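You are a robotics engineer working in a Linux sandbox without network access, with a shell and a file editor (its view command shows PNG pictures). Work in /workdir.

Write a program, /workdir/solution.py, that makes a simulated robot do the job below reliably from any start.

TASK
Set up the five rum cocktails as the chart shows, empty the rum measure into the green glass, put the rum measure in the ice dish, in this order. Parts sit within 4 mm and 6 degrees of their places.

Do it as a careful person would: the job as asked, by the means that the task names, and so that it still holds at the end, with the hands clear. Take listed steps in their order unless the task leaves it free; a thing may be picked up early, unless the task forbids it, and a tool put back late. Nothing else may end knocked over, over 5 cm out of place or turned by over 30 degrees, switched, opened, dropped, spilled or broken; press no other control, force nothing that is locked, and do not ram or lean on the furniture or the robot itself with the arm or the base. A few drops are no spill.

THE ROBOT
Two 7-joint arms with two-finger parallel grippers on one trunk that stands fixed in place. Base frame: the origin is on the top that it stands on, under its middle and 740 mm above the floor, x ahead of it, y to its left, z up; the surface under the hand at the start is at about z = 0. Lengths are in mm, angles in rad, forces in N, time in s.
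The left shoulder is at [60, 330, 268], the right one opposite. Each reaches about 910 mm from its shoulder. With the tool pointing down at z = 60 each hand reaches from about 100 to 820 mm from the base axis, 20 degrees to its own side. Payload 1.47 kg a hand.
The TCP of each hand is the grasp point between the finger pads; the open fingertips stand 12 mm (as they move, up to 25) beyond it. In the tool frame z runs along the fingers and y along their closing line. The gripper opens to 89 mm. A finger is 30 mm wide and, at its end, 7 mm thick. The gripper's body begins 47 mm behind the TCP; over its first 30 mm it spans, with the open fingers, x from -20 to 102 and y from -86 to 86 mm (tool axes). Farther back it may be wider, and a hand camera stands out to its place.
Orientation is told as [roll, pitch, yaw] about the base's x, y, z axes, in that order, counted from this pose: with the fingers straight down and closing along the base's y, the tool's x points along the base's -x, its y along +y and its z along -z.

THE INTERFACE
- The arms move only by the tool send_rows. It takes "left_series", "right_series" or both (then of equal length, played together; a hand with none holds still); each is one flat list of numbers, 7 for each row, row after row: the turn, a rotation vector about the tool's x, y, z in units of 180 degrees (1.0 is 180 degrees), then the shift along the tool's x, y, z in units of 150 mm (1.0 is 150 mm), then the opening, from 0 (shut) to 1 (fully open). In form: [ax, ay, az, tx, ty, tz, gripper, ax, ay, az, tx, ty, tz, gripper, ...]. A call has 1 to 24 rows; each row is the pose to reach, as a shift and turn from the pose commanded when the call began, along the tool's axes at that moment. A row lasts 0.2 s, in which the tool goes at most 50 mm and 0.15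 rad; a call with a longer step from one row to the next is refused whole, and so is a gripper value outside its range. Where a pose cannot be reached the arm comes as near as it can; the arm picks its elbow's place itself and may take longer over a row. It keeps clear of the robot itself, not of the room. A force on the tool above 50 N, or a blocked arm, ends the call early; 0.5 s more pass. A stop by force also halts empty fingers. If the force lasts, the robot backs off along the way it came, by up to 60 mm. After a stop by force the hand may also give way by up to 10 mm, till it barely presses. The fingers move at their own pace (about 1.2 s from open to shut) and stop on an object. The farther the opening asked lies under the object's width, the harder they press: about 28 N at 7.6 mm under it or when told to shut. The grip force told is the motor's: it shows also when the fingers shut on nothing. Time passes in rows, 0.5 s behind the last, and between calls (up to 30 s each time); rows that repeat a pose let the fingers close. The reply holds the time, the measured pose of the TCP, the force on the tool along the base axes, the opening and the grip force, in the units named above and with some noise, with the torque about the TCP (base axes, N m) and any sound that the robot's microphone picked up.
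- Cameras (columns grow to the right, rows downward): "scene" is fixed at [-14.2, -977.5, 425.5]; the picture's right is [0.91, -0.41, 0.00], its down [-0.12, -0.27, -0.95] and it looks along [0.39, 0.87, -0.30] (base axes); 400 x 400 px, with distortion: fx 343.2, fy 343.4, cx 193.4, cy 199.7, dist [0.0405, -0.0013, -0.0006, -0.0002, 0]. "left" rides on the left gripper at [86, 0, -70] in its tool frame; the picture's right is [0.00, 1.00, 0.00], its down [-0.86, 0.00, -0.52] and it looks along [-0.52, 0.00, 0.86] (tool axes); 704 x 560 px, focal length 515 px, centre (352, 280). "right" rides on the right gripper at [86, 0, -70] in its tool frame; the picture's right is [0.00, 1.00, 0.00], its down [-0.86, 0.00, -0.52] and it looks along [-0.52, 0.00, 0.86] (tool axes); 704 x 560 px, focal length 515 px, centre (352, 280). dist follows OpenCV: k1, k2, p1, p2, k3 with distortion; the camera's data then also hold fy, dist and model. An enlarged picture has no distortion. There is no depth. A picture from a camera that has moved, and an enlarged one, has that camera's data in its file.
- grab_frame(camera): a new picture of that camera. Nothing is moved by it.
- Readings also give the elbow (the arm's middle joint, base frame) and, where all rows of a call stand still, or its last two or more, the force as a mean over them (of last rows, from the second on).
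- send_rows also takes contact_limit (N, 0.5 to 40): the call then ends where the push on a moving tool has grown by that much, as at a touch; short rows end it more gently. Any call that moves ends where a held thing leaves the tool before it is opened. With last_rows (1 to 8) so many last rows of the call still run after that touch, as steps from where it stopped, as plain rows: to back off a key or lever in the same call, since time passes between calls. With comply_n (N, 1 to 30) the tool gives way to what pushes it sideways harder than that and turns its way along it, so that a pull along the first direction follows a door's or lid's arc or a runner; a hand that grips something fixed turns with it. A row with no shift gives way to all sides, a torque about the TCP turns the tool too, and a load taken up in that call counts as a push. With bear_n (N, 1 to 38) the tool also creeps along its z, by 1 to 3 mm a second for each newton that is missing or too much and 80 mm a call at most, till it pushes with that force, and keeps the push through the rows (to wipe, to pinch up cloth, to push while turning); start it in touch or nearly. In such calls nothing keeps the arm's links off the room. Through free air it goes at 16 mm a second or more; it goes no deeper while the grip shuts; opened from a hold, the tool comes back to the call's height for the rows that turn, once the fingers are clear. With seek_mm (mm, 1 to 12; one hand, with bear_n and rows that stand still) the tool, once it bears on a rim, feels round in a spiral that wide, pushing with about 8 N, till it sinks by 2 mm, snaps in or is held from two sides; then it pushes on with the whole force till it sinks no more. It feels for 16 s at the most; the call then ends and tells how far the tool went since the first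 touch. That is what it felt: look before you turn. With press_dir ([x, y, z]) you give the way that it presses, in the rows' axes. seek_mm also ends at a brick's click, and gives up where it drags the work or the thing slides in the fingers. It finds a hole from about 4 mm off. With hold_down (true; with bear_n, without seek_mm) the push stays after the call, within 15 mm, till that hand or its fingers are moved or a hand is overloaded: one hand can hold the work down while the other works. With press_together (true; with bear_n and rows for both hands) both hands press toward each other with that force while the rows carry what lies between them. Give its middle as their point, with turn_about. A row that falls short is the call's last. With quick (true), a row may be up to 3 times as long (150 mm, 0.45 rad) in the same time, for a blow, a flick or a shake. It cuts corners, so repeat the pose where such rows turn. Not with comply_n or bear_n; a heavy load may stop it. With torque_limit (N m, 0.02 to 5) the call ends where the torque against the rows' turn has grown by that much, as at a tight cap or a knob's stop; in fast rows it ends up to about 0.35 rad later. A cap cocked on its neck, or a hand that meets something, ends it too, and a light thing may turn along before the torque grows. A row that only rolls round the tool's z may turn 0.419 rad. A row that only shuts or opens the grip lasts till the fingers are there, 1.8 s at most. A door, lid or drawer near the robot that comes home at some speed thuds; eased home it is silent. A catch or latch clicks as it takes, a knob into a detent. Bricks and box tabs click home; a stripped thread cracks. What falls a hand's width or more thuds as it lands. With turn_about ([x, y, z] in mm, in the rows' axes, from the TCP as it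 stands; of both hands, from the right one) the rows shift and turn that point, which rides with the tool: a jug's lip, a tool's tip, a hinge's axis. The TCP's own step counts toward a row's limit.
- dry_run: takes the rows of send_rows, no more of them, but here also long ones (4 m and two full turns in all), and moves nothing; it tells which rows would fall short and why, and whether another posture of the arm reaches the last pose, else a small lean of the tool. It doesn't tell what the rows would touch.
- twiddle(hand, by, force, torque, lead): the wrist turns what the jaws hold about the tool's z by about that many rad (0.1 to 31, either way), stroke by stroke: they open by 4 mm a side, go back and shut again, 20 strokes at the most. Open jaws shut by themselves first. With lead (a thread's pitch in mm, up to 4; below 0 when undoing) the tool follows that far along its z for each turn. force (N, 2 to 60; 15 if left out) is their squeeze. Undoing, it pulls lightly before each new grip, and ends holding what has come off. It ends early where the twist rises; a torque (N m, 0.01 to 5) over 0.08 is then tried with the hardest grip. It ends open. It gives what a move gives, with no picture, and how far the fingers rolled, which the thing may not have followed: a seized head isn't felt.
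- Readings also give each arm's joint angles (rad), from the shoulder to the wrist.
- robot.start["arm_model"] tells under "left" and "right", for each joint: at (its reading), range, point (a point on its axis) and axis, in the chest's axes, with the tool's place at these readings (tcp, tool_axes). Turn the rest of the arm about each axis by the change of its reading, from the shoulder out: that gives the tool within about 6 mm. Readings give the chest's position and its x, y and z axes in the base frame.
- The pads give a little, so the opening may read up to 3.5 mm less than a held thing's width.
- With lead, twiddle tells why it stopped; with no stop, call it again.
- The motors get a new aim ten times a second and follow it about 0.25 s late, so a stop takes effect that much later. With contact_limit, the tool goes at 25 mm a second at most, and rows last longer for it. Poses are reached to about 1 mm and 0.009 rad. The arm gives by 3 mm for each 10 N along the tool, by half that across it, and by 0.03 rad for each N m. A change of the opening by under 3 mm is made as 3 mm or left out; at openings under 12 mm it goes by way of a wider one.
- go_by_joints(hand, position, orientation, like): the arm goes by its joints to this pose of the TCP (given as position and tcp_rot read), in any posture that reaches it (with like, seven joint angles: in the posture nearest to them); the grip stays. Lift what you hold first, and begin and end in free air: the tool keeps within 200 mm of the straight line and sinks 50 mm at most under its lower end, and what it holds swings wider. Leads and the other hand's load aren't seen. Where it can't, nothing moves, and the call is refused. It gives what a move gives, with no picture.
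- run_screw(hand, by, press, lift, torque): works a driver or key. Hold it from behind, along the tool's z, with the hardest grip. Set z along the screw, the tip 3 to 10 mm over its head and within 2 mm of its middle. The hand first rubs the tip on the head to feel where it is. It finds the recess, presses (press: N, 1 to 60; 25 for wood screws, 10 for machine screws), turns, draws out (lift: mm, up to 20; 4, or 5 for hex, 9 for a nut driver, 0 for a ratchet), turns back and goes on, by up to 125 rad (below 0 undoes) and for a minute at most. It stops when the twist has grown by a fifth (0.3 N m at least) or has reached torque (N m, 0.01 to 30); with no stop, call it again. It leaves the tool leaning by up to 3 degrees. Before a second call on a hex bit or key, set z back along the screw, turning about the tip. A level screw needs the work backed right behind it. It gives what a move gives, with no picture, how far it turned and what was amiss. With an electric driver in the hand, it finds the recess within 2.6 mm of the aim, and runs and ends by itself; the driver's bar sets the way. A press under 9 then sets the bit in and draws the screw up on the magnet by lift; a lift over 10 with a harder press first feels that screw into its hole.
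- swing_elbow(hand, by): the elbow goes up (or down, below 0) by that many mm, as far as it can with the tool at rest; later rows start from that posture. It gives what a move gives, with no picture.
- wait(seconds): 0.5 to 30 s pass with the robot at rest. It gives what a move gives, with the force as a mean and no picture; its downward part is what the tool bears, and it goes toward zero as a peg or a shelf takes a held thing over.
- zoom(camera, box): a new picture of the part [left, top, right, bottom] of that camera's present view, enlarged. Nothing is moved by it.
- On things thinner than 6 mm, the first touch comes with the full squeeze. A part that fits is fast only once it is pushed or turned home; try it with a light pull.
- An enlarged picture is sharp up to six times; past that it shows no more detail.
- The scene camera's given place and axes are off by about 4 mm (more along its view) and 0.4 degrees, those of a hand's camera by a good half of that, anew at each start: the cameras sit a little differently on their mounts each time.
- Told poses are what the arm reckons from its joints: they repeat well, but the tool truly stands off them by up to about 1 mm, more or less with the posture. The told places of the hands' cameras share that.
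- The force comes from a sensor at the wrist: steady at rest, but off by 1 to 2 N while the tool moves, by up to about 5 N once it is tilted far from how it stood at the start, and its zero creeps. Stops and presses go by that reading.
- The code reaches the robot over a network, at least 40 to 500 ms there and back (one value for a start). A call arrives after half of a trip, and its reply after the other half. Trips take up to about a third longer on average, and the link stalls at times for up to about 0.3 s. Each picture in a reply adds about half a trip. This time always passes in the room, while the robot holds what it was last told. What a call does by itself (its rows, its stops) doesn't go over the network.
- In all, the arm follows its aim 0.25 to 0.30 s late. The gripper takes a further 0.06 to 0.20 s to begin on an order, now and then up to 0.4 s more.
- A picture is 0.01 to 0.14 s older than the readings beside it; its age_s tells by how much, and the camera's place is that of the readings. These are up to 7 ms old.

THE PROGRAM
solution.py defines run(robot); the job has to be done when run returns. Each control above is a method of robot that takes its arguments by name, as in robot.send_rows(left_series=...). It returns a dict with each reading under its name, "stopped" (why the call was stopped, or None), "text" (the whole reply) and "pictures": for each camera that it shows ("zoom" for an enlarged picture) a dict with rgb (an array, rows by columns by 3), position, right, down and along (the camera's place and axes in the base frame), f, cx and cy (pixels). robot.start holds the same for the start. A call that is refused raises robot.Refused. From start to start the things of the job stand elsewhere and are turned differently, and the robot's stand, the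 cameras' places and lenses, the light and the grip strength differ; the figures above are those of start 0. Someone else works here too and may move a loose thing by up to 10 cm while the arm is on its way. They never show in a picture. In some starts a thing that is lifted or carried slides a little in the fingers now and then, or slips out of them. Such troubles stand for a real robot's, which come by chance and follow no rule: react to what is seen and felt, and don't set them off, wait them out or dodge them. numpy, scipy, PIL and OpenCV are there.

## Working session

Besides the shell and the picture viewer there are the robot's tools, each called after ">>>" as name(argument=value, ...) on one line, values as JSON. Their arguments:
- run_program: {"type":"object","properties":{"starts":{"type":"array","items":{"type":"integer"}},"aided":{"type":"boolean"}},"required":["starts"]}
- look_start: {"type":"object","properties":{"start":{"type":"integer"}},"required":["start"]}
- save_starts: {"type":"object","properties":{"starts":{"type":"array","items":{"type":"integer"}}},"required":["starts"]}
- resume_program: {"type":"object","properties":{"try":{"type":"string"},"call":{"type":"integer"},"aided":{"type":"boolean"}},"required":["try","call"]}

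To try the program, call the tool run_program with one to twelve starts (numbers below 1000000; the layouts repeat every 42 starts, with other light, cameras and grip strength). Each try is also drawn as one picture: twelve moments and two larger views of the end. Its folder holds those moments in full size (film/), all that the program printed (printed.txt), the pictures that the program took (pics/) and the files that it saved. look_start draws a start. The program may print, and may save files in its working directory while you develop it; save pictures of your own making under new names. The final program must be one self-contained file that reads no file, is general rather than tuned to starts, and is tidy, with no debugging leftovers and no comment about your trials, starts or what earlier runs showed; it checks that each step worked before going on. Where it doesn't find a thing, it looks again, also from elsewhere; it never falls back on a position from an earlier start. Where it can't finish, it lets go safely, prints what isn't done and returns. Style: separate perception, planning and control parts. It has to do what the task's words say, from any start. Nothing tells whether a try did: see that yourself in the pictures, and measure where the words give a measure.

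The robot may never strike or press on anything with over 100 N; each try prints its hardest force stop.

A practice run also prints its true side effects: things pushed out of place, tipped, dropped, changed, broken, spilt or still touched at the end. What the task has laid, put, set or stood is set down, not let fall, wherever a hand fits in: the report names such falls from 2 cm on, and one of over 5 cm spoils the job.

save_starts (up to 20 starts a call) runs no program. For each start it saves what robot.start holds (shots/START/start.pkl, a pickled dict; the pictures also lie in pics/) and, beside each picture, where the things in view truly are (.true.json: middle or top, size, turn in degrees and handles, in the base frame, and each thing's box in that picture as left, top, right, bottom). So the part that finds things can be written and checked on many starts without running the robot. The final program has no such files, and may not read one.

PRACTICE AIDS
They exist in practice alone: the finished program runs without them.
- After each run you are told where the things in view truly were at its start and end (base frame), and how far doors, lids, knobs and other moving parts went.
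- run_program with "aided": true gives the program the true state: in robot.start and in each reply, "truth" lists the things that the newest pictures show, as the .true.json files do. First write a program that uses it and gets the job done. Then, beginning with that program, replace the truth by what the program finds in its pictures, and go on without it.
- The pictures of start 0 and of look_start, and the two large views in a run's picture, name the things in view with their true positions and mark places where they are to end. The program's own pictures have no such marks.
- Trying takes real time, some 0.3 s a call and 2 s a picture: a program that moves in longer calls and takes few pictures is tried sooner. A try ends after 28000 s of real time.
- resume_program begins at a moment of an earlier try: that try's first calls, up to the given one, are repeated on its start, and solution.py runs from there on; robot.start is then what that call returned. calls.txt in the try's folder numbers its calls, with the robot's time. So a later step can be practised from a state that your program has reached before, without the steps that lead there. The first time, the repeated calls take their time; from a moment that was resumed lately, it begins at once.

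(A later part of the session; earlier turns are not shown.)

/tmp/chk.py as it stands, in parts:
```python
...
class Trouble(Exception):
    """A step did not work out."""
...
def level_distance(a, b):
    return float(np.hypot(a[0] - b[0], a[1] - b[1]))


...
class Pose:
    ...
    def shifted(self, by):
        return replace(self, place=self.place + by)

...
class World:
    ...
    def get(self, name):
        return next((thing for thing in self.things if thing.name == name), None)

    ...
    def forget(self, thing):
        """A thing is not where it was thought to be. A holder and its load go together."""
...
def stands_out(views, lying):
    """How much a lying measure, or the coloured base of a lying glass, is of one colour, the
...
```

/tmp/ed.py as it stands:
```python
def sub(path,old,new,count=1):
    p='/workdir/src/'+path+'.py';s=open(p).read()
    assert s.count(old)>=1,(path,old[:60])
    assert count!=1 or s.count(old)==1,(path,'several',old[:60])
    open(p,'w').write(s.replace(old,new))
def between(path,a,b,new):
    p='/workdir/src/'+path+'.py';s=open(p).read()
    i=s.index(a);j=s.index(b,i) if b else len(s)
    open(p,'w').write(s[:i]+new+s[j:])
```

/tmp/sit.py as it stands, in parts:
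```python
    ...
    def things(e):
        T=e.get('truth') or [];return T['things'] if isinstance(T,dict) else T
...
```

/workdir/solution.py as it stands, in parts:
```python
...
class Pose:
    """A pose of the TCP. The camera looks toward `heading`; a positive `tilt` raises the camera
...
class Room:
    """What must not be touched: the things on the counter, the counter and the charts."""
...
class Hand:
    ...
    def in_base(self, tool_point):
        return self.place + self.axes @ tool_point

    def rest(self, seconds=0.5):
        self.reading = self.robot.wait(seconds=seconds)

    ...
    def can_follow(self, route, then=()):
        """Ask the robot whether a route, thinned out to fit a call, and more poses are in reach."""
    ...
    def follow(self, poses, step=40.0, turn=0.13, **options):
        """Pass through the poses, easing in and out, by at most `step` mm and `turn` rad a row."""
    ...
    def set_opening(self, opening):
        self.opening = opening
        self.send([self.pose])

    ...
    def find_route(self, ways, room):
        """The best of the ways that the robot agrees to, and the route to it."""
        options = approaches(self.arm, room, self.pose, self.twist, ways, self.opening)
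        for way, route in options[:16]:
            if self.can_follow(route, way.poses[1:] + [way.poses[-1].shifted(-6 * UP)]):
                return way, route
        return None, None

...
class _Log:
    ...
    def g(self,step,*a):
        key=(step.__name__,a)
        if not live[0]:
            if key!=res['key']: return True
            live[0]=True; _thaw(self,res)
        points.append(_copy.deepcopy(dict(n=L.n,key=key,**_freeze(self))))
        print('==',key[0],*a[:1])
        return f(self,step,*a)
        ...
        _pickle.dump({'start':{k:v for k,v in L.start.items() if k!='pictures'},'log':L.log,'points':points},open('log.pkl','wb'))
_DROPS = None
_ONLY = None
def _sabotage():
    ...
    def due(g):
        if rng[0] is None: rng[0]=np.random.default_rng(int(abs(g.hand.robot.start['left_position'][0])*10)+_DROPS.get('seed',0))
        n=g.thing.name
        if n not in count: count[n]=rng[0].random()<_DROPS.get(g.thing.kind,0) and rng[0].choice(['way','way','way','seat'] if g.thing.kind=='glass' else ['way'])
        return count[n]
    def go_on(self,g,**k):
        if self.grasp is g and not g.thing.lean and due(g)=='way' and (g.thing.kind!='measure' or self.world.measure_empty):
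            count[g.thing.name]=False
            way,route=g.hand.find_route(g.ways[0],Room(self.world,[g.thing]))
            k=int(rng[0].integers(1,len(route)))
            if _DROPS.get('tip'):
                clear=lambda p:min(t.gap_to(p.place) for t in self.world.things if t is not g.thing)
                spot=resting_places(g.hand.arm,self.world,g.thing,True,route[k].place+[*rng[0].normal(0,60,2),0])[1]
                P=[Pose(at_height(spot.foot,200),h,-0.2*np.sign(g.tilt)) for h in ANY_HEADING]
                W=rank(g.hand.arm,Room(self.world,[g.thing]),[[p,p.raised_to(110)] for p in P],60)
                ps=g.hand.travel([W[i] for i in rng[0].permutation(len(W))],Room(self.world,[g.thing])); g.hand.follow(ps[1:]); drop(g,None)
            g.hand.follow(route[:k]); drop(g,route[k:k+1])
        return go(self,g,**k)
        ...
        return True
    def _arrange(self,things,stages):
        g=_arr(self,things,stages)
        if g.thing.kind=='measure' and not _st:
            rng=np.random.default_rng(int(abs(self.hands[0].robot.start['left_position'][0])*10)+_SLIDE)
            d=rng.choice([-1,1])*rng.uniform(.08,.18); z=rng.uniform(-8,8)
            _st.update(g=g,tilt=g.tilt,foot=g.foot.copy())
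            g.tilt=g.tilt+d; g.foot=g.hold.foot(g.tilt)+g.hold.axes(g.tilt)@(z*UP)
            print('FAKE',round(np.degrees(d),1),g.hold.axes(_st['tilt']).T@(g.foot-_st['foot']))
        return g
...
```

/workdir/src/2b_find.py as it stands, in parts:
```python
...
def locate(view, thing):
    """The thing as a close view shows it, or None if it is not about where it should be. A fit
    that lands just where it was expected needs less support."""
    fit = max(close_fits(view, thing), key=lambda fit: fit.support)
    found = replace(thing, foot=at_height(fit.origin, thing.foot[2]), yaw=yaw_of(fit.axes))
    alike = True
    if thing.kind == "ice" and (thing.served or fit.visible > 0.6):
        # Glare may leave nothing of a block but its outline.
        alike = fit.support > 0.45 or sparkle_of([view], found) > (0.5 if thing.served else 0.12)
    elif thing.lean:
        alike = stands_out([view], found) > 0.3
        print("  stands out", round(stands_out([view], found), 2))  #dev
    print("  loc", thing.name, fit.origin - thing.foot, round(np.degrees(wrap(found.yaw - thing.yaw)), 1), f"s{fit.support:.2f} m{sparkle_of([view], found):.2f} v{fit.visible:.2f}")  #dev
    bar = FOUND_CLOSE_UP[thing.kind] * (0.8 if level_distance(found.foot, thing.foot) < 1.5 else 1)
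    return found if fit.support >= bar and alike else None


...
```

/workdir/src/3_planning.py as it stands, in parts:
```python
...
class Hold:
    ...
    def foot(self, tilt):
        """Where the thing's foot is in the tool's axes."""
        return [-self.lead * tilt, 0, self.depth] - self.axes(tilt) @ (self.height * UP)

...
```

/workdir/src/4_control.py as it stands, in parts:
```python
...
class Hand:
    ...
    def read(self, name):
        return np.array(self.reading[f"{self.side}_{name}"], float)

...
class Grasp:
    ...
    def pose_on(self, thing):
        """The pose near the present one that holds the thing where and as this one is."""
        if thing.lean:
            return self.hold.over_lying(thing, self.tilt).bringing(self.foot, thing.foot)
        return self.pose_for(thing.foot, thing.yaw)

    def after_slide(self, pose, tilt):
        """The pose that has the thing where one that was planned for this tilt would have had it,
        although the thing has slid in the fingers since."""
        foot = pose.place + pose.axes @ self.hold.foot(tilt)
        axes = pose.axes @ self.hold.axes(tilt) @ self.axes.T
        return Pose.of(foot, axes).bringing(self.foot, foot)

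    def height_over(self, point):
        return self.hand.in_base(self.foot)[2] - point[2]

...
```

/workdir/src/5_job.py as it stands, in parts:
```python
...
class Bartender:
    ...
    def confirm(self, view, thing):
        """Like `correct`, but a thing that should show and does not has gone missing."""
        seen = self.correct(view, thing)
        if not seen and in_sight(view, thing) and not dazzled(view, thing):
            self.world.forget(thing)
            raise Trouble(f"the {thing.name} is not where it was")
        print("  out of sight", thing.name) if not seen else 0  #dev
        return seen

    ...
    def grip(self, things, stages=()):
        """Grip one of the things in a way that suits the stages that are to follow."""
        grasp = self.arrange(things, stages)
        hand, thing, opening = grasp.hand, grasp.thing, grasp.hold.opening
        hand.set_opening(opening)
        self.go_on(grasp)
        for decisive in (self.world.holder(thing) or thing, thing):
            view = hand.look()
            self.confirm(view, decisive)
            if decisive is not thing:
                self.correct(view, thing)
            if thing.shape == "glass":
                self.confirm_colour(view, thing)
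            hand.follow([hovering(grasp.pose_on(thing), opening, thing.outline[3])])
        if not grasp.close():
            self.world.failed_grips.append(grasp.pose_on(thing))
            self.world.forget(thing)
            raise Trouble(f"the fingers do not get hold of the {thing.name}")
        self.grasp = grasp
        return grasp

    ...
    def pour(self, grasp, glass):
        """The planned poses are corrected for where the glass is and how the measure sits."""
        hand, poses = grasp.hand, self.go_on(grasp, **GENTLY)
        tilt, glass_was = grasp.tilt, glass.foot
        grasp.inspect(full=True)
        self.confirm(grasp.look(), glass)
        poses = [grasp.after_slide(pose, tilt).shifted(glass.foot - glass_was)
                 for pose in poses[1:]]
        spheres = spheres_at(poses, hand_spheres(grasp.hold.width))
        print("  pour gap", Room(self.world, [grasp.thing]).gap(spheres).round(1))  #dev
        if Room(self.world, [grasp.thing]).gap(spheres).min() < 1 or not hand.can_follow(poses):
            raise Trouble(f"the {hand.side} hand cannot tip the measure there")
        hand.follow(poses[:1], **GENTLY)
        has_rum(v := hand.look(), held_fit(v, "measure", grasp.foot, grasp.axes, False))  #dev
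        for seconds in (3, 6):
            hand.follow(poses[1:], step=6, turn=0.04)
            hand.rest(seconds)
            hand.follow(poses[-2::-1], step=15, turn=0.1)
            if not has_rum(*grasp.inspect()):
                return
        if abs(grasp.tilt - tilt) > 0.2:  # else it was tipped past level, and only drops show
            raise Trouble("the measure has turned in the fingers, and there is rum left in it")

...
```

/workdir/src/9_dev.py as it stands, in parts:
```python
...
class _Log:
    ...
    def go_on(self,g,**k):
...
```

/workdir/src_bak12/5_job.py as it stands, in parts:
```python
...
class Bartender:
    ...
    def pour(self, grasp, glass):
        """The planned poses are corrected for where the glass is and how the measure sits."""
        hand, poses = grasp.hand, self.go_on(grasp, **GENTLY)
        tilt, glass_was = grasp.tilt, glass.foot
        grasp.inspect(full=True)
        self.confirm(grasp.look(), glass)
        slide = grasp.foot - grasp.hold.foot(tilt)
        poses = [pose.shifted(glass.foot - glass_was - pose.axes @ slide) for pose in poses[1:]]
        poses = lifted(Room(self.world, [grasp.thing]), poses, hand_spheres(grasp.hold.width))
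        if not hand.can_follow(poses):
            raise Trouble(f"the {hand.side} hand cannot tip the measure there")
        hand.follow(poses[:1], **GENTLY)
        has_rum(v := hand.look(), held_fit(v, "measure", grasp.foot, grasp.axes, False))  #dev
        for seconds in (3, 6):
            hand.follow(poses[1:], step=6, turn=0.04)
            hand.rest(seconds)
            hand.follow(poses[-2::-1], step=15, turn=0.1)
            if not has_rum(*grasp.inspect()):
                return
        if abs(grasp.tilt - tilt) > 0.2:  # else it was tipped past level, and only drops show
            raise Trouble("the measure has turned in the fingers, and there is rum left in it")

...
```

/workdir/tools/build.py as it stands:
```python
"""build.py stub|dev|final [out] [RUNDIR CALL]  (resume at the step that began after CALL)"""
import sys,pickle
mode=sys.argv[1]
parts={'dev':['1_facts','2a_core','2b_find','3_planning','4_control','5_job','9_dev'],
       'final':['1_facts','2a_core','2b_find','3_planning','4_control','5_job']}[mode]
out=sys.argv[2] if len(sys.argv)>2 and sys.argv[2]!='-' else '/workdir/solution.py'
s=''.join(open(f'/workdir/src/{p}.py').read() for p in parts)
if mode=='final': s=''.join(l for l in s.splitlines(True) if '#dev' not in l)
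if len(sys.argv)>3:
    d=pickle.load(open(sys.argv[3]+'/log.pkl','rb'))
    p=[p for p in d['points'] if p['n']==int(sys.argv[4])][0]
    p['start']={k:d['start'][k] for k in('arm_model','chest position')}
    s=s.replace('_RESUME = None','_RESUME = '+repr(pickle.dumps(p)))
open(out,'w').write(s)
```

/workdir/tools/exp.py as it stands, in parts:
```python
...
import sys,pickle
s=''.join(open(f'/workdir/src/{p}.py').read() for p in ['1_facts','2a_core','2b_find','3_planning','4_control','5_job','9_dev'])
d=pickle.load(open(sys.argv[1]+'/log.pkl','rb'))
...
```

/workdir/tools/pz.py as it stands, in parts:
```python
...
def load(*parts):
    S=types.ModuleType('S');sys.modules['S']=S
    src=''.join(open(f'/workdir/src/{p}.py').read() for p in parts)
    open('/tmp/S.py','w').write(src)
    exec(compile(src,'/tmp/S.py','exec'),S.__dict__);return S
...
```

```bash
cd /workdir; sed -n '/^def close_fits/,/^def locate/p' src/2b_find.py; sed -n '25,62p' src/2b_find.py; sed -n '/^def colours_at/,/^def paleness/p' src/2b_find.py; sed -n '/^def find_lying/,/^def outline_in/p' src/2b_find.py; grep -n "loc blue" runs/068_start9/log.txt | head -20; grep -h -A1 "stands out" runs/*/log.txt | grep -v "^--" | paste - - | awk '$3=="out"||$2=="stands"{print $4, $7,$8, $(NF-2)}' | sort -n | awk '{printf "%s(%s %s) ", $1,$2,$4}' | fold -w 200
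```

```text
def close_fits(view, thing):
    """Fits of a thing to a close view, from the starts that suit it."""
    if thing.kind in FRUIT_SIZES:  # a wide search would slide along a slice seen edge on
        return [fit_thing(view, replace(thing, foot=thing.point(*shift)))
                for shift in box((0, -2, 2), (0, -1.5, 1.5), (0,))]
    if thing.kind in ("board", "dish", "rack"):
        return [fit_thing(view, thing, (*wide, 5, 3, 2, 1.5)) for wide in ((), (8,), (12, 8))]
    if thing.kind == "ice" and thing.served:
        return [fit_thing(view, replace(thing, foot=thing.point(*shift), yaw=thing.yaw + turn))
                for turn in QUARTER_TURNS for shift in [(0, 0), *ring(2, 0, corners=4)]]
    turns = np.radians(np.arange(-12, 13, 3)) if thing.kind == "ice" or thing.lean else (0.0,)
    guesses = [guess for guess, _ in search([view], thing, 10, turns)] or [thing]
    if thing.shape == "glass" and thing.foot[2] == BOARD_TOP:  # it may lean on a well's edge
        rim = [(corners - GLASS_HEIGHT * UP, shade) for corners, shade in MODELS["glass"][0]]
        return [align(view, rim, guess.point(0, 0, GLASS_HEIGHT), guess.axes,
                      (3, 3, 4, 0.1, 0.1, 0), (12, 8, 5, 3, 2)) for guess in (thing, *guesses)]
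    return [fit_thing(view, guess) for guess in guesses]


def locate(view, thing):
WEDGE = [(-10.8, 0), (10.8, 0), *((x, 44 - x**2 / 95) for x in np.linspace(-25, 25, 13))]
WELLS = WELL_PITCH * np.arange(-2, 3)  # along the board
SLOTS = box((0,), RACK_PITCH * np.arange(-2, 3), (RACK_FLOOR,))
MODELS = {  # solids with their shades, and the height at which most of their edges lie
    "glass": ([(ring(GLASS_RADIUS, GLASS_HEIGHT), -1),
               (ring(2 * RIM_RADIUS - GLASS_RADIUS, GLASS_HEIGHT), 1)], GLASS_HEIGHT),
    "measure": ([(ring(MEASURE_RADIUS, MEASURE_HEIGHT), 0),
                 (ring(MEASURE_RADIUS - 1.2, MEASURE_HEIGHT), 0)], MEASURE_HEIGHT),
    "board": ([(plate(BOARD_HALF, BOARD_TOP), 0)]
              + [(plate(LABEL_HALF, BOARD_TOP, x, LABEL_OFFSET), 0) for x in WELLS]
              + [(ring(WELL_RADIUS, BOARD_TOP, x, WELL_OFFSET), -1) for x in WELLS],
              BOARD_TOP),
    "dish": ([(plate((DISH_HALF, DISH_HALF), DISH_TOP - 0.7, rounding=12), 0)], DISH_TOP),
    "rack": ([(plate(RACK_HALF, RACK_FLOOR), 1)], RACK_FLOOR),
    "ice": ([(ice_block(), 0)], ICE_SIDE / 2),
    "lying glass": ([(ring(FOOT_RADIUS, 0), 0), (ring(26.1, GLASS_FLOOR), 0), (cone("glass"), 0)],
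                    0.0),
    "lying measure": ([(cone("measure"), 0)], 0.0),
    "pineapple": ([(slab(WEDGE), 0)], 25.0),
    **{kind: ([(wheel(kind), 0)], 25.0) for kind in ("lime", "lemon", "orange")},
}
FLOORS = {  # the edges that show when one looks into a vessel
    "glass": [(ring(24.2, 11.7), 0), (ring(25.9, 15.0), 0)],
    "measure": [(ring(MEASURE_FOOT_RADIUS - 1, 2.5), 0)],
}
SYMMETRY = {"board": 2 * np.pi, "rack": np.pi, "dish": np.pi / 2, "ice": np.pi / 2}
# How well the pictures have to bear a model out.
FOUND_FROM_AFAR = {"glass": 0.42, "measure": 0.44, "board": 0.58, "dish": 0.53, "rack": 0.5}
FOUND_CLOSE_UP = {"glass": 0.33, "measure": 0.33, "board": 0.5, "dish": 0.4, "rack": 0.3,
                  "ice": 0.33, **dict.fromkeys(FRUIT_SIZES, 0.4)}
QUARTER_TURNS = np.radians(np.arange(-42, 45, 6))
GLASS_HUES = {"green": (92, 16), "blue": (235, 30), "orange": (23, 4.5), "yellow": (46, 8),
              "red": (6, 6)}  # middle and spread, in degrees
OVEREXPOSED_HUES = {**GLASS_HUES, "green": (98, 12), "orange": (28, 6), "yellow": (52, 8)}
RIND_COLOURS = {"lime": (135, 182, 52), "lemon": (242, 224, 96), "orange": (239, 170, 88),
                "pineapple": (215, 166, 76)}


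def colours_at(views, points):
    """The colours of the points in every view that shows them."""
    seen = [view.sample(view.rgb, pixels)[view.sample(view.clear, pixels) > 0.99]
            for view in views for pixels in [view.project(points)]]
    return np.vstack([*seen, np.zeros((1, 3), np.float32)])


def hues_at(views, points):
    """Their hues, in degrees, their saturations and their brightnesses."""
    return cv2.cvtColor(colours_at(views, points)[None] / 255, cv2.COLOR_RGB2HSV)[0].T


def colour_votes(view, glass):
    """How many spots of a glass's floor show each of the five colours. Spots that glare washes
    out have no vote, and those seen through the wall, which adds the counter's hue, a small one."""
    spots = glass.foot + np.vstack([ring(r, GLASS_FLOOR, corners=r) for r in (7, 14, 19)])
    at_rim = spots + (view.eye - spots) * (GLASS_HEIGHT - GLASS_FLOOR) / (view.eye - spots)[:, 2:]
    direct = np.linalg.norm((at_rim - glass.foot)[:, :2], axis=1) < RIM_RADIUS - 3
    usual, overexposed = (np.array([hues[name] for name in COLOURS]).T[..., None]
                          for hues in (GLASS_HUES, OVEREXPOSED_HUES))
    votes = np.zeros(len(COLOURS))
    for chosen, weight in ((direct, 1.0), (~direct, 0.15)):
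        if chosen.any():
            hue, saturation, brightness = hues_at([view], spots[chosen])
            middle, spread = np.where(brightness > 0.97, overexposed, usual)
            likeness = np.exp(-0.5 * (wrap(hue - middle, 360) / spread) ** 2)
            votes += weight * (likeness / (likeness.sum(0) + 0.05)) @ (saturation > 0.2)
    return votes


def colour_likeness(views, glass):
    """How much a glass looks like each colour, from 0 to 1; all alike if nothing shows."""
    votes = sum((colour_votes(view, glass) for view in views), np.ones(len(COLOURS)))
    return dict(zip(COLOURS, np.sqrt(votes / votes.sum())))


def paleness(views, thing):
def find_lying(world, views, area, vessel):
    """What looks like a vessel that has fallen over, the likeliest first."""
    guesses = []
    for tile, view in tiles(views, area, 160):
        lying = replace(vessel, foot=tile, lean=0.0).fallen_over()
        for guess, score in search([view], lying, 84, np.radians(np.arange(0, 360, 6)), 12):
            guess = lifted(guess, view, world.floor_at(guess.point(0, 0, 20), 60))
            guesses.append((score * stands_out(views, guess), guess))
    fits = [refined(views, guess) for _, guess in sorted(guesses, key=lambda pair: -pair[0])[:8]]
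    fits = [(merit * stands_out(views, thing), thing) for thing, merit in fits]
    print("  lying", [(thing.middle.round().tolist(), round(merit, 2)) for merit, thing in fits])  #dev
    return [thing for merit, thing in sorted(fits, key=lambda pair: -pair[0]) if merit > 0.15]


def find_on_top(world, views, area, vessel):
    """What looks like a vessel that stands on the board or in the dish."""
    found = []
    for guess, _ in candidates(views, vessel.kind, 4, area[0] + WELL_FLOOR * UP, area[1]):
        floor = world.floor_at(guess.foot, VESSEL_SIZE)
        thing, merit = refined(views, Thing(vessel.kind, at_height(guess.foot, floor), 0.0,
                                            vessel.colour))
        print("  on top", thing.foot, round(merit, 2))  #dev
        if floor and merit >= FOUND_FROM_AFAR[vessel.kind]:
            found.append(thing)
    return found


def find_stray_ice(world, views, area):
    """What looks like a block of ice anywhere in an area, the likeliest first."""
    guesses = []
    for tile, view in tiles(views, area, 160):
        scores = cv2.blur(sparkle(views, tile + ICE_SIDE / 2 * UP, 100), (27, 27))
        for x, y in peaks(scores[16:-16, 16:-16] - 0.1, 3, ICE_SIDE):
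            guess = Thing("ice", tile + [x - 84, y - 84, 0])
            guess = lifted(guess, view, world.floor_at(guess.foot, ICE_SIDE))
            guesses += [(score * sparkle_of(views, block), block)
                        for block, score in search([view], guess, 9, QUARTER_TURNS)]
    print("  stray", [(thing.foot.round().tolist(), round(float(merit), 2)) for merit, thing in sorted(guesses, key=lambda pair: -pair[0])[:4]])  #dev
    return [block for _, block in sorted(guesses, key=lambda pair: -pair[0])
            if block.foot[0] < CHART_FOOT + 50]


def find_fallen(world, views, area, name):
    """Guesses at where a missing vessel or block of ice has fallen, to be looked at closely."""
    was, views = world.last_seen.get(name), [without_known(world, view) for view in views]
    if name == "ice":
        glasses = [thing for thing in world.things if thing.kind == "glass" and thing.served
                   and not world.served_with(thing, "ice")]
        return [Thing("ice", glass.foot + GLASS_FLOOR * UP, served=True) for glass in glasses
                if was and glass.gap_to(was.foot) < 40] + find_stray_ice(world, views, area)[:3]
    if was and was.kind in VESSELS:
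        return find_on_top(world, views, area, was) + find_lying(world, views, area, was)[:3]
    return []


def outline_in(view, thing):
64:[132]   loc blue glass [0.15 0.21 0.44] 0.0 s0.77 m0.27 v1.00
65:[134]   loc blue glass [ 0.35 -0.52  0.59] 0.0 s0.78 m0.32 v1.00
83:[159]   loc blue glass [ 1.15 -0.6  -0.68] -0.6 s0.42 m0.41 v1.00
86:[168]   loc blue glass [-1.36  0.83 -1.1 ] -1.3 s0.39 m0.42 v1.00
88:[170]   loc blue glass [ 0.17 -0.43 -1.84] 0.7 s0.39 m0.54 v1.00
90:[184]   loc blue glass [-0.06  1.08 -1.44] -0.5 s0.51 m0.39 v1.00
93:[190]   loc blue glass [ 0.94 -0.52 -0.15] -0.4 s0.52 m0.35 v0.78
95:[192]   loc blue glass [ 0.   -0.89 -0.1 ] 0.8 s0.47 m0.10 v1.00
108:[205]   loc blue glass [ 1.01  0.13 -0.64] 0.0 s0.44 m0.33 v1.00
111:[210]   loc blue glass [-0.7  -1.01  0.09] -0.0 s0.54 m0.36 v0.78
113:[212]   loc blue glass [ 1.08 -1.54 -0.28] 0.5 s0.45 m0.10 v1.00
126:[225]   loc blue glass [-0.29 -0.16 -0.76] -0.2 s0.45 m0.39 v1.00
129:[230]   loc blue glass [ 0.84 -0.09  0.41] 0.3 s0.59 m0.36 v0.78
131:[232]   loc blue glass [ 0.64 -2.01 -0.32] 0.1 s0.44 m0.11 v1.00
144:[245]   loc blue glass [ 0.07 -0.01 -1.07] -1.2 s0.43 m0.35 v1.00
147:[253]   loc blue glass [-0.31 -1.1  -0.54] 0.5 s0.51 m0.36 v0.78
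149:[255]   loc blue glass [ 0.71 -1.27  0.18] 0.3 s0.43 m0.10 v1.00
162:[271]   loc blue glass [ 0.65  0.08 -0.71] -0.0 s0.44 m0.33 v1.00
165:[276]   loc blue glass [-0.32 -0.53  0.32] -0.0 s0.60 m0.36 v0.78
167:[278]   loc blue glass [ 0.81 -1.86 -0.14] 0.1 s0.42 m0.09 v1.00
0.0(red s0.37) 0.0(red s0.38) 0.0(red s0.39) 0.0(yellow s0.06) 0.0(yellow s0.06) 0.0(yellow s0.07) 0.0(yellow s0.08) 0.08(blue s0.48) 0.11(blue s0.43) 0.11(blue s0.43) 0.11(blue s0.44) 0.14(blue s0.42
) 0.14(blue s0.44) 0.14(blue s0.44) 0.14(blue s0.45) 0.14(blue s0.47) 0.14(blue s0.48) 0.19(blue s0.43) 0.33(yellow s0.59) 0.38(red s0.37) 0.42(orange s0.41) 0.42(yellow s0.53) 0.44(blue s0.39) 0.44(r
ed s0.25) 0.5(red s0.35) 0.53(red s0.39) 0.56(green s0.52) 0.6(red s0.46) 0.6(red s0.46) 0.63(red s0.26) 0.64(green s0.52) 0.65(red s0.47) 0.67(red s0.44) 0.68(green s0.49) 0.69(orange s0.48) 0.72(red
 s0.40) 0.75(red s0.41) 0.75(red s0.41) 0.78(green s0.48) 0.78(orange s0.45) 0.78(red s0.41) 0.78(yellow s0.45) 0.79(red s0.20) 0.79(red s0.49) 0.81(red s0.20) 0.83(blue s0.51) 0.83(blue s0.53) 0.83(o
range s0.50) 0.84(orange s0.43) 0.84(orange s0.45) 0.84(orange s0.51) 0.84(red s0.26) 0.85(red s0.30) 0.86(blue s0.50) 0.86(blue s0.50) 0.86(blue s0.52) 0.86(blue s0.52) 0.86(orange s0.41) 0.86(orange
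 s0.45) 0.86(orange s0.47) 0.86(orange s0.47) 0.86(orange s0.47) 0.86(orange s0.47) 0.86(orange s0.47) 0.86(orange s0.48) 0.88(orange s0.47) 0.88(orange s0.47) 0.88(red s0.46) 0.89(blue s0.39) 0.89(bl
ue s0.40) 0.89(blue s0.44) 0.89(blue s0.51) 0.89(blue s0.54) 0.89(measure s0.59) 0.89(orange s0.36) 0.89(orange s0.38) 0.89(orange s0.41) 0.89(orange s0.44) 0.89(orange s0.44) 0.89(orange s0.45) 0.89(
orange s0.46) 0.89(orange s0.46) 0.89(orange s0.46) 0.89(orange s0.47) 0.89(orange s0.47) 0.89(orange s0.47) 0.89(orange s0.47) 0.89(orange s0.47) 0.89(orange s0.47) 0.89(orange s0.47) 0.89(orange s0.
47) 0.89(orange s0.47) 0.89(orange s0.47) 0.89(orange s0.48) 0.89(orange s0.48) 0.89(orange s0.48) 0.89(orange s0.48) 0.89(orange s0.49) 0.89(orange s0.49) 0.89(orange s0.49) 0.89(orange s0.49) 0.89(o
range s0.50) 0.89(red s0.25) 0.9(orange s0.35) 0.9(orange s0.37) 0.9(orange s0.39) 0.91(orange s0.33) 0.91(orange s0.37) 0.91(orange s0.40) 0.91(orange s0.40) 0.91(orange s0.43) 0.91(orange s0.43) 0.9
1(orange s0.46) 0.91(orange s0.47) 0.92(blue s0.42) 0.92(blue s0.48) 0.92(blue s0.54) 0.92(blue s0.59) 0.92(blue s0.59) 0.92(blue s0.60) 0.92(blue s0.60) 0.92(green s0.37) 0.92(green s0.41) 0.92(green
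 s0.47) 0.92(green s0.49) 0.92(orange s0.35) 0.92(orange s0.39) 0.92(orange s0.45) 0.92(orange s0.45) 0.92(orange s0.46) 0.92(orange s0.47) 0.92(orange s0.48) 0.92(orange s0.48) 0.92(orange s0.49) 0.9
2(orange s0.50) 0.92(orange s0.50) 0.93(orange s0.37) 0.93(orange s0.38) 0.93(orange s0.38) 0.93(orange s0.42) 0.93(orange s0.42) 0.93(orange s0.42) 0.93(orange s0.44) 0.93(orange s0.45) 0.93(orange s
0.45) 0.93(orange s0.46) 0.93(orange s0.48) 0.93(orange s0.48) 0.94(blue s0.42) 0.94(blue s0.43) 0.94(blue s0.44) 0.94(blue s0.44) 0.94(blue s0.44) 0.94(blue s0.45) 0.94(blue s0.45) 0.94(blue s0.46) 0
.94(blue s0.47) 0.94(blue s0.47) 0.94(green s0.47) 0.94(green s0.57) 0.94(orange s0.37) 0.94(orange s0.38) 0.94(orange s0.40) 0.94(orange s0.40) 0.94(orange s0.40) 0.94(orange s0.41) 0.94(orange s0.42
) 0.94(orange s0.46) 0.94(orange s0.46) 0.94(orange s0.48) 0.94(orange s0.49) 0.94(orange s0.50) 0.94(orange s0.54) 0.95(orange s0.37) 0.95(orange s0.38) 0.95(orange s0.38) 0.95(orange s0.41) 0.95(ora
nge s0.41) 0.95(orange s0.42) 0.95(orange s0.42) 0.95(orange s0.42) 0.95(orange s0.44) 0.95(orange s0.44) 0.95(orange s0.44) 0.96(orange s0.37) 0.96(orange s0.40) 0.96(orange s0.41) 0.96(orange s0.41)
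 0.96(orange s0.44) 0.96(orange s0.44) 0.96(orange s0.45) 0.96(orange s0.47) 0.96(orange s0.49) 0.96(red s0.38) 0.96(red s0.49) 0.97(blue s0.45) 0.97(blue s0.45) 0.97(green s0.43) 0.97(green s0.47) 0.
97(green s0.48) 0.97(green s0.49) 0.97(green s0.53) 0.97(orange s0.36) 0.97(orange s0.38) 0.97(orange s0.42) 0.97(orange s0.42) 0.97(orange s0.43) 0.97(orange s0.44) 0.97(orange s0.46) 0.97(orange s0.
48) 0.97(orange s0.49) 0.97(orange s0.49) 0.97(orange s0.50) 0.97(red s0.39) 0.97(red s0.41) 0.97(red s0.47) 0.97(red s0.49) 0.98(red s0.48) 0.99(orange s0.44) 0.99(orange s0.45) 1.0(green s0.44) 1.0(
green s0.45) 1.0(green s0.54) 1.0(measure s0.50) 1.0(measure s0.41) 1.0(orange s0.40) 1.0(orange s0.43) 1.0(orange s0.44) 1.0(orange s0.50) 1.0(orange s0.52) 1.0(red s0.34) 1.0(red s0.35) 1.0(red s0.4
2) 1.0(red s0.49) 1.0(yellow s0.37) 1.0(yellow s0.45) 1.0(yellow s0.57) 
```

```bash
cd /workdir; for d in runs/0[2-6]*_start*; do n=$(cat $d/log.txt $d/printed.txt 2>/dev/null | grep -c "Trouble.*left the tool"); echo "${d##*start} $([ $n -gt 0 ] && echo 1 || echo 0)"; done | sort -n | awk '{a[$1]++; b[$1]+=$2} END{for(k in a) if(b[k]>0) printf "%s:%d/%d ", k,b[k],a[k]; print ""; for(k in a) if(b[k]==0 && a[k]>1) printf "%s:0/%d ", k,a[k]}'; echo; grep -l "stands out 0.0$" runs/*/log.txt; grep -h -B3 -A3 "stands out 0.0$" $(grep -l "stands out 0.0$" runs/*/log.txt) | cut -c1-200 | head -60
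```

```text
9:1/3 15:3/4 31:1/2 33:1/3 52:1/1 98:1/3 102:1/1 308:1/1 320:1/1 323:1/1 400:1/2 412:2/12 414:2/2 
0:0/4 1:0/2 3:0/3 4:0/3 5:0/2 6:0/2 7:0/2 12:0/4 13:0/6 17:0/2 18:0/2 19:0/4 20:0/2 21:0/2 24:0/2 25:0/2 28:0/4 29:0/5 30:0/3 35:0/3 39:0/2 44:0/2 47:0/2 50:0/2 51:0/2 78:0/2 86:0/2 101:0/2 105:0/2 238:0/3 303:0/2 312:0/2 316:0/3 404:0/2 405:0/2 407:0/2 416:0/2 419:0/2 
runs/032_start24/log.txt
runs/050_start308/log.txt
[405]   stands out 0.97
[405]   loc red glass [ -1.52 -12.61   0.31] 12.8 s0.49 m0.38 v1.00
[409] plan right -1.75 1.71
[413]   stands out 0.0
[413]   loc red glass [ 4.51 -6.56  0.1 ] -3.5 s0.37 m0.14 v0.52
[413] Trouble: the red glass is not where it was.
[416] found board 197 17 -86; dish 274 376 65; measure 354 244 0; ice 260 416 71; ice 289 337 65; ice 235 362 53; rack 539 355 1
--
[454]   stands out 0.72
[454]   loc red glass [-7.93 -0.57  0.21] 0.9 s0.40 m0.40 v1.00
[455] plan right -1.75 1.71
[459]   stands out 0.0
[459]   loc red glass [ 4.2  -3.59  0.29] -3.7 s0.38 m0.13 v0.52
[459] Trouble: the red glass is not where it was.
[462] found board 197 17 -86; dish 274 376 65; measure 354 244 0; ice 260 416 71; ice 289 337 65; ice 235 362 53; rack 539 355 1
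--
[598]   stands out 0.75
[598]   loc red glass [-6.49 -0.46  0.05] 1.1 s0.41 m0.41 v1.00
[599] plan right -1.75 1.71
[603]   stands out 0.0
[603]   loc red glass [ 3.93 -4.61 -0.06] -3.7 s0.39 m0.13 v0.52
[603] Trouble: the red glass is not where it was.
[606] found board 197 17 -86; dish 274 376 65; measure 354 244 0; ice 260 416 71; ice 289 337 65; ice 235 362 53; rack 539 355 1
--
[177]   on top [39.96 -1.85  0.  ] 0.25
[177]   lying [([477.0, -797.0, 27.0], np.float64(0.52)), ([486.0, -806.0, 27.0], np.float64(0.36)), ([468.0, -787.0, 27.0], np.float64(0.32)), ([514.0, -886.0, 27.0], np.float64(0.25)), ([484.0, -782
[181]   ELBOW 469 49 514
[182]   stands out 0.0
[182]   loc yellow glass [-10.08   5.14  -0.06] -12.8 s0.06 m0.14 v1.00
[188]   ELBOW 465 46 507
[189]   stands out 0.0
[189]   loc yellow glass [ 6.23 -7.41 -0.1 ] -14.2 s0.07 m0.17 v1.00
[195]   ELBOW 477 46 519
[196]   stands out 0.0
[196]   loc yellow glass [10.23 -9.4  -0.03] -13.0 s0.06 m0.18 v1.00
[209]   ELBOW 383 159 537
[227]   ELBOW 384 158 537
--
[234]   on top [ 519.02 -445.43    0.  ] 0.14
[234]   on top [ 551.04 -291.66    0.  ] 0.11
[234]   lying [([123.0, -603.0, 27.0], np.float64(0.2)), ([125.0, -607.0, 27.0], np.float64(0.24)), ([659.0, 126.0, 27.0], np.float64(0.2)), ([215.0, -46.0, 49.0], np.float64(0.18)), ([145.0, -817.0, 
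[238]   stands out 0.0
[238]   loc yellow glass [2.04 1.78 0.  ] 11.8 s0.08 m0.11 v1.00
[241]   stands out 0.78
[241]   loc yellow glass [ 0.81  0.7  -1.55] 1.0 s0.45 m0.36 v1.00
```

```bash
cd /workdir; cat > /tmp/e3.py <<'EOF'
exec(open('/tmp/ed.py').read())
sub('5_job','''        poses = [grasp.after_slide(pose, tilt).shifted(glass.foot - glass_was)
                 for pose in poses[1:]]
''','''        slide = grasp.foot - grasp.hold.foot(tilt)
        poses = [pose.shifted(glass.foot - glass_was - pose.axes @ slide) for pose in poses[1:]]
''')
between('4_control','    def after_slide(','    def height_over(','')
sub('2b_find','''        alike = stands_out([view], found) > 0.3
''','''        as_known = fit.support > 0.4 and level_distance(found.middle, thing.middle) < 3
        alike = as_known or stands_out([view], found) > 0.3  # a slanting view dulls its colour
''')
sub('5_job','''        self.go_on(grasp)
        for decisive in''','''        self.go_on(grasp)
        self.world.failed_grips.append(grasp.pose_on(thing))  # till it has worked
        for decisive in''')
sub('5_job','''            self.world.failed_grips.append(grasp.pose_on(thing))
            self.world.forget(thing)
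            raise Trouble(f"the fingers do not get hold of the {thing.name}")
''','''            self.world.forget(thing)
            raise Trouble(f"the fingers do not get hold of the {thing.name}")
        self.world.failed_grips.pop()
''')
EOF
python3 /tmp/e3.py
cat > /tmp/slips.py <<'EOF'
import glob,pickle,numpy as np
for run in sorted(glob.glob('/workdir/runs/0[2-9]*_start*')):
    try: d=pickle.load(open(run+'/log.pkl','rb'))
    except Exception: continue
    L=d['log']
    for i,e in enumerate(L):
        if e.get('stopped') and 'left the tool' in e['stopped']:
            side='left' if '(left' in e['stopped'] else 'right'
            pts=[p for p in d['points'] if p['n']<=e['n']]
            last=open(run+'/log.txt').read().strip().split('\n')[-2][:40]
            print(run.split('/')[-1],pts[-1]['key'][0],*pts[-1]['key'][1][:1],'|',[s[0] for s in e['stack'] if s[0] not in('g','attempt','serve','run','send','follow','_only','<lambda>','_lose')][1:],np.round(e[side+'_position']),last)
EOF
python3 /tmp/slips.py
```

```text
027_start15 place_glass orange | ['bring', 'go_on', 'travel'] [275.  -5. 190.] [515] Not done: put the orange glass on 
027_start33 add_rum | ['bring', 'go_on', 'travel'] [316. 182. 194.] [482] All done.
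031_start15 place_glass orange | ['bring', 'go_on', 'go_on', 'travel'] [272.  -6. 190.] [216] All done.
033_start31 place_glass green | ['take', 'rise'] [ 348. -224.  191.] [603] All done.
041_start15 place_glass red | ['take', 'rise'] [432. 147. 190.] [206] Not done: put the red glass on the
043_start52 place_glass yellow | ['take', 'rise'] [ 365. -170.  190.] [535] All done.
045_start102 place_glass green | ['take', 'rise'] [391. -13. 189.] [533] All done.
045_start98 place_glass orange | ['take', 'rise'] [450.  41. 189.] [187] Not done: put the orange glass on 
050_start308 place_glass yellow | ['take', 'rise'] [ 425. -290.  190.] [629] All done.
054_start320 add_ice green | ['lower_ice_into', 'bring', 'go_on', 'travel'] [326. 311. 190.] [648] All done.
054_start323 add_ice blue | ['lower_ice_into', 'bring', 'go_on', 'travel'] [330. 327. 189.] [546] All done.
067_start412 add_ice green | ['lower_ice_into', 'bring', 'go_on', 'travel'] [ 270. -146.  193.] [518] All done.
067_start414 place_glass green | ['take', 'rise'] [ 377. -113.  188.] [521] All done.
068_start9 place_glass green | ['_take2', 'take', 'rise'] [438. -29. 189.] [404] Not done: put the blue glass on th
068_start9 place_glass blue | ['_take2', 'take', 'rise'] [405. 122. 191.] [404] Not done: put the blue glass on th
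```

```bash
cd /workdir; python3 - <<'EOF'
exec(open('/tmp/ed.py').read())
sub('9_dev','''            way,route=g.hand.find_route(g.ways[0],Room(self.world,[g.thing]))
''','''            if _DROPS.get('rise'):
                p=g.hand.pose; a=rng[0].uniform(0,7); m=rng[0].uniform(.15,.45)
                q=Pose(p.place+[0,0,rng[0].uniform(-15,0)],p.heading,p.tilt+m*np.cos(a),p.roll+m*np.sin(a))
                if g.hand.can_follow([q]): g.hand.follow([q])
                g.hand.set_opening(min(g.hold.width+12,88)); g.hand.rest(.5); g.hand.follow([p]); g.hand.set_opening(g.hold.squeezes[0])
                print('DROP',g.thing.name,g.hand.in_base(g.foot)); raise Trouble('practice drop')
            way,route=g.hand.find_route(g.ways[0],Room(self.world,[g.thing]))
''')
sub('9_dev','''    def _arrange(self,things,stages):
''','''    def _arrange(self,things,stages):
        if things[0].kind=='measure': stages=stages[:1]
''')
sub('9_dev',"""rng[0].choice(['way','way','way','seat'] if g.thing.kind=='glass' else ['way'])""","""rng[0].choice(['way','way','way','seat'] if g.thing.kind=='glass' and not _DROPS.get('rise') else ['way'])""")
EOF
python3 tools/build.py dev; sed -i "s/^_DROPS = None/_DROPS = dict(glass=.45,rise=1,seed=5)/; s/^_ONLY = None/_ONLY = ('place_glass',)/" solution.py
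```

```text
(no output)
```

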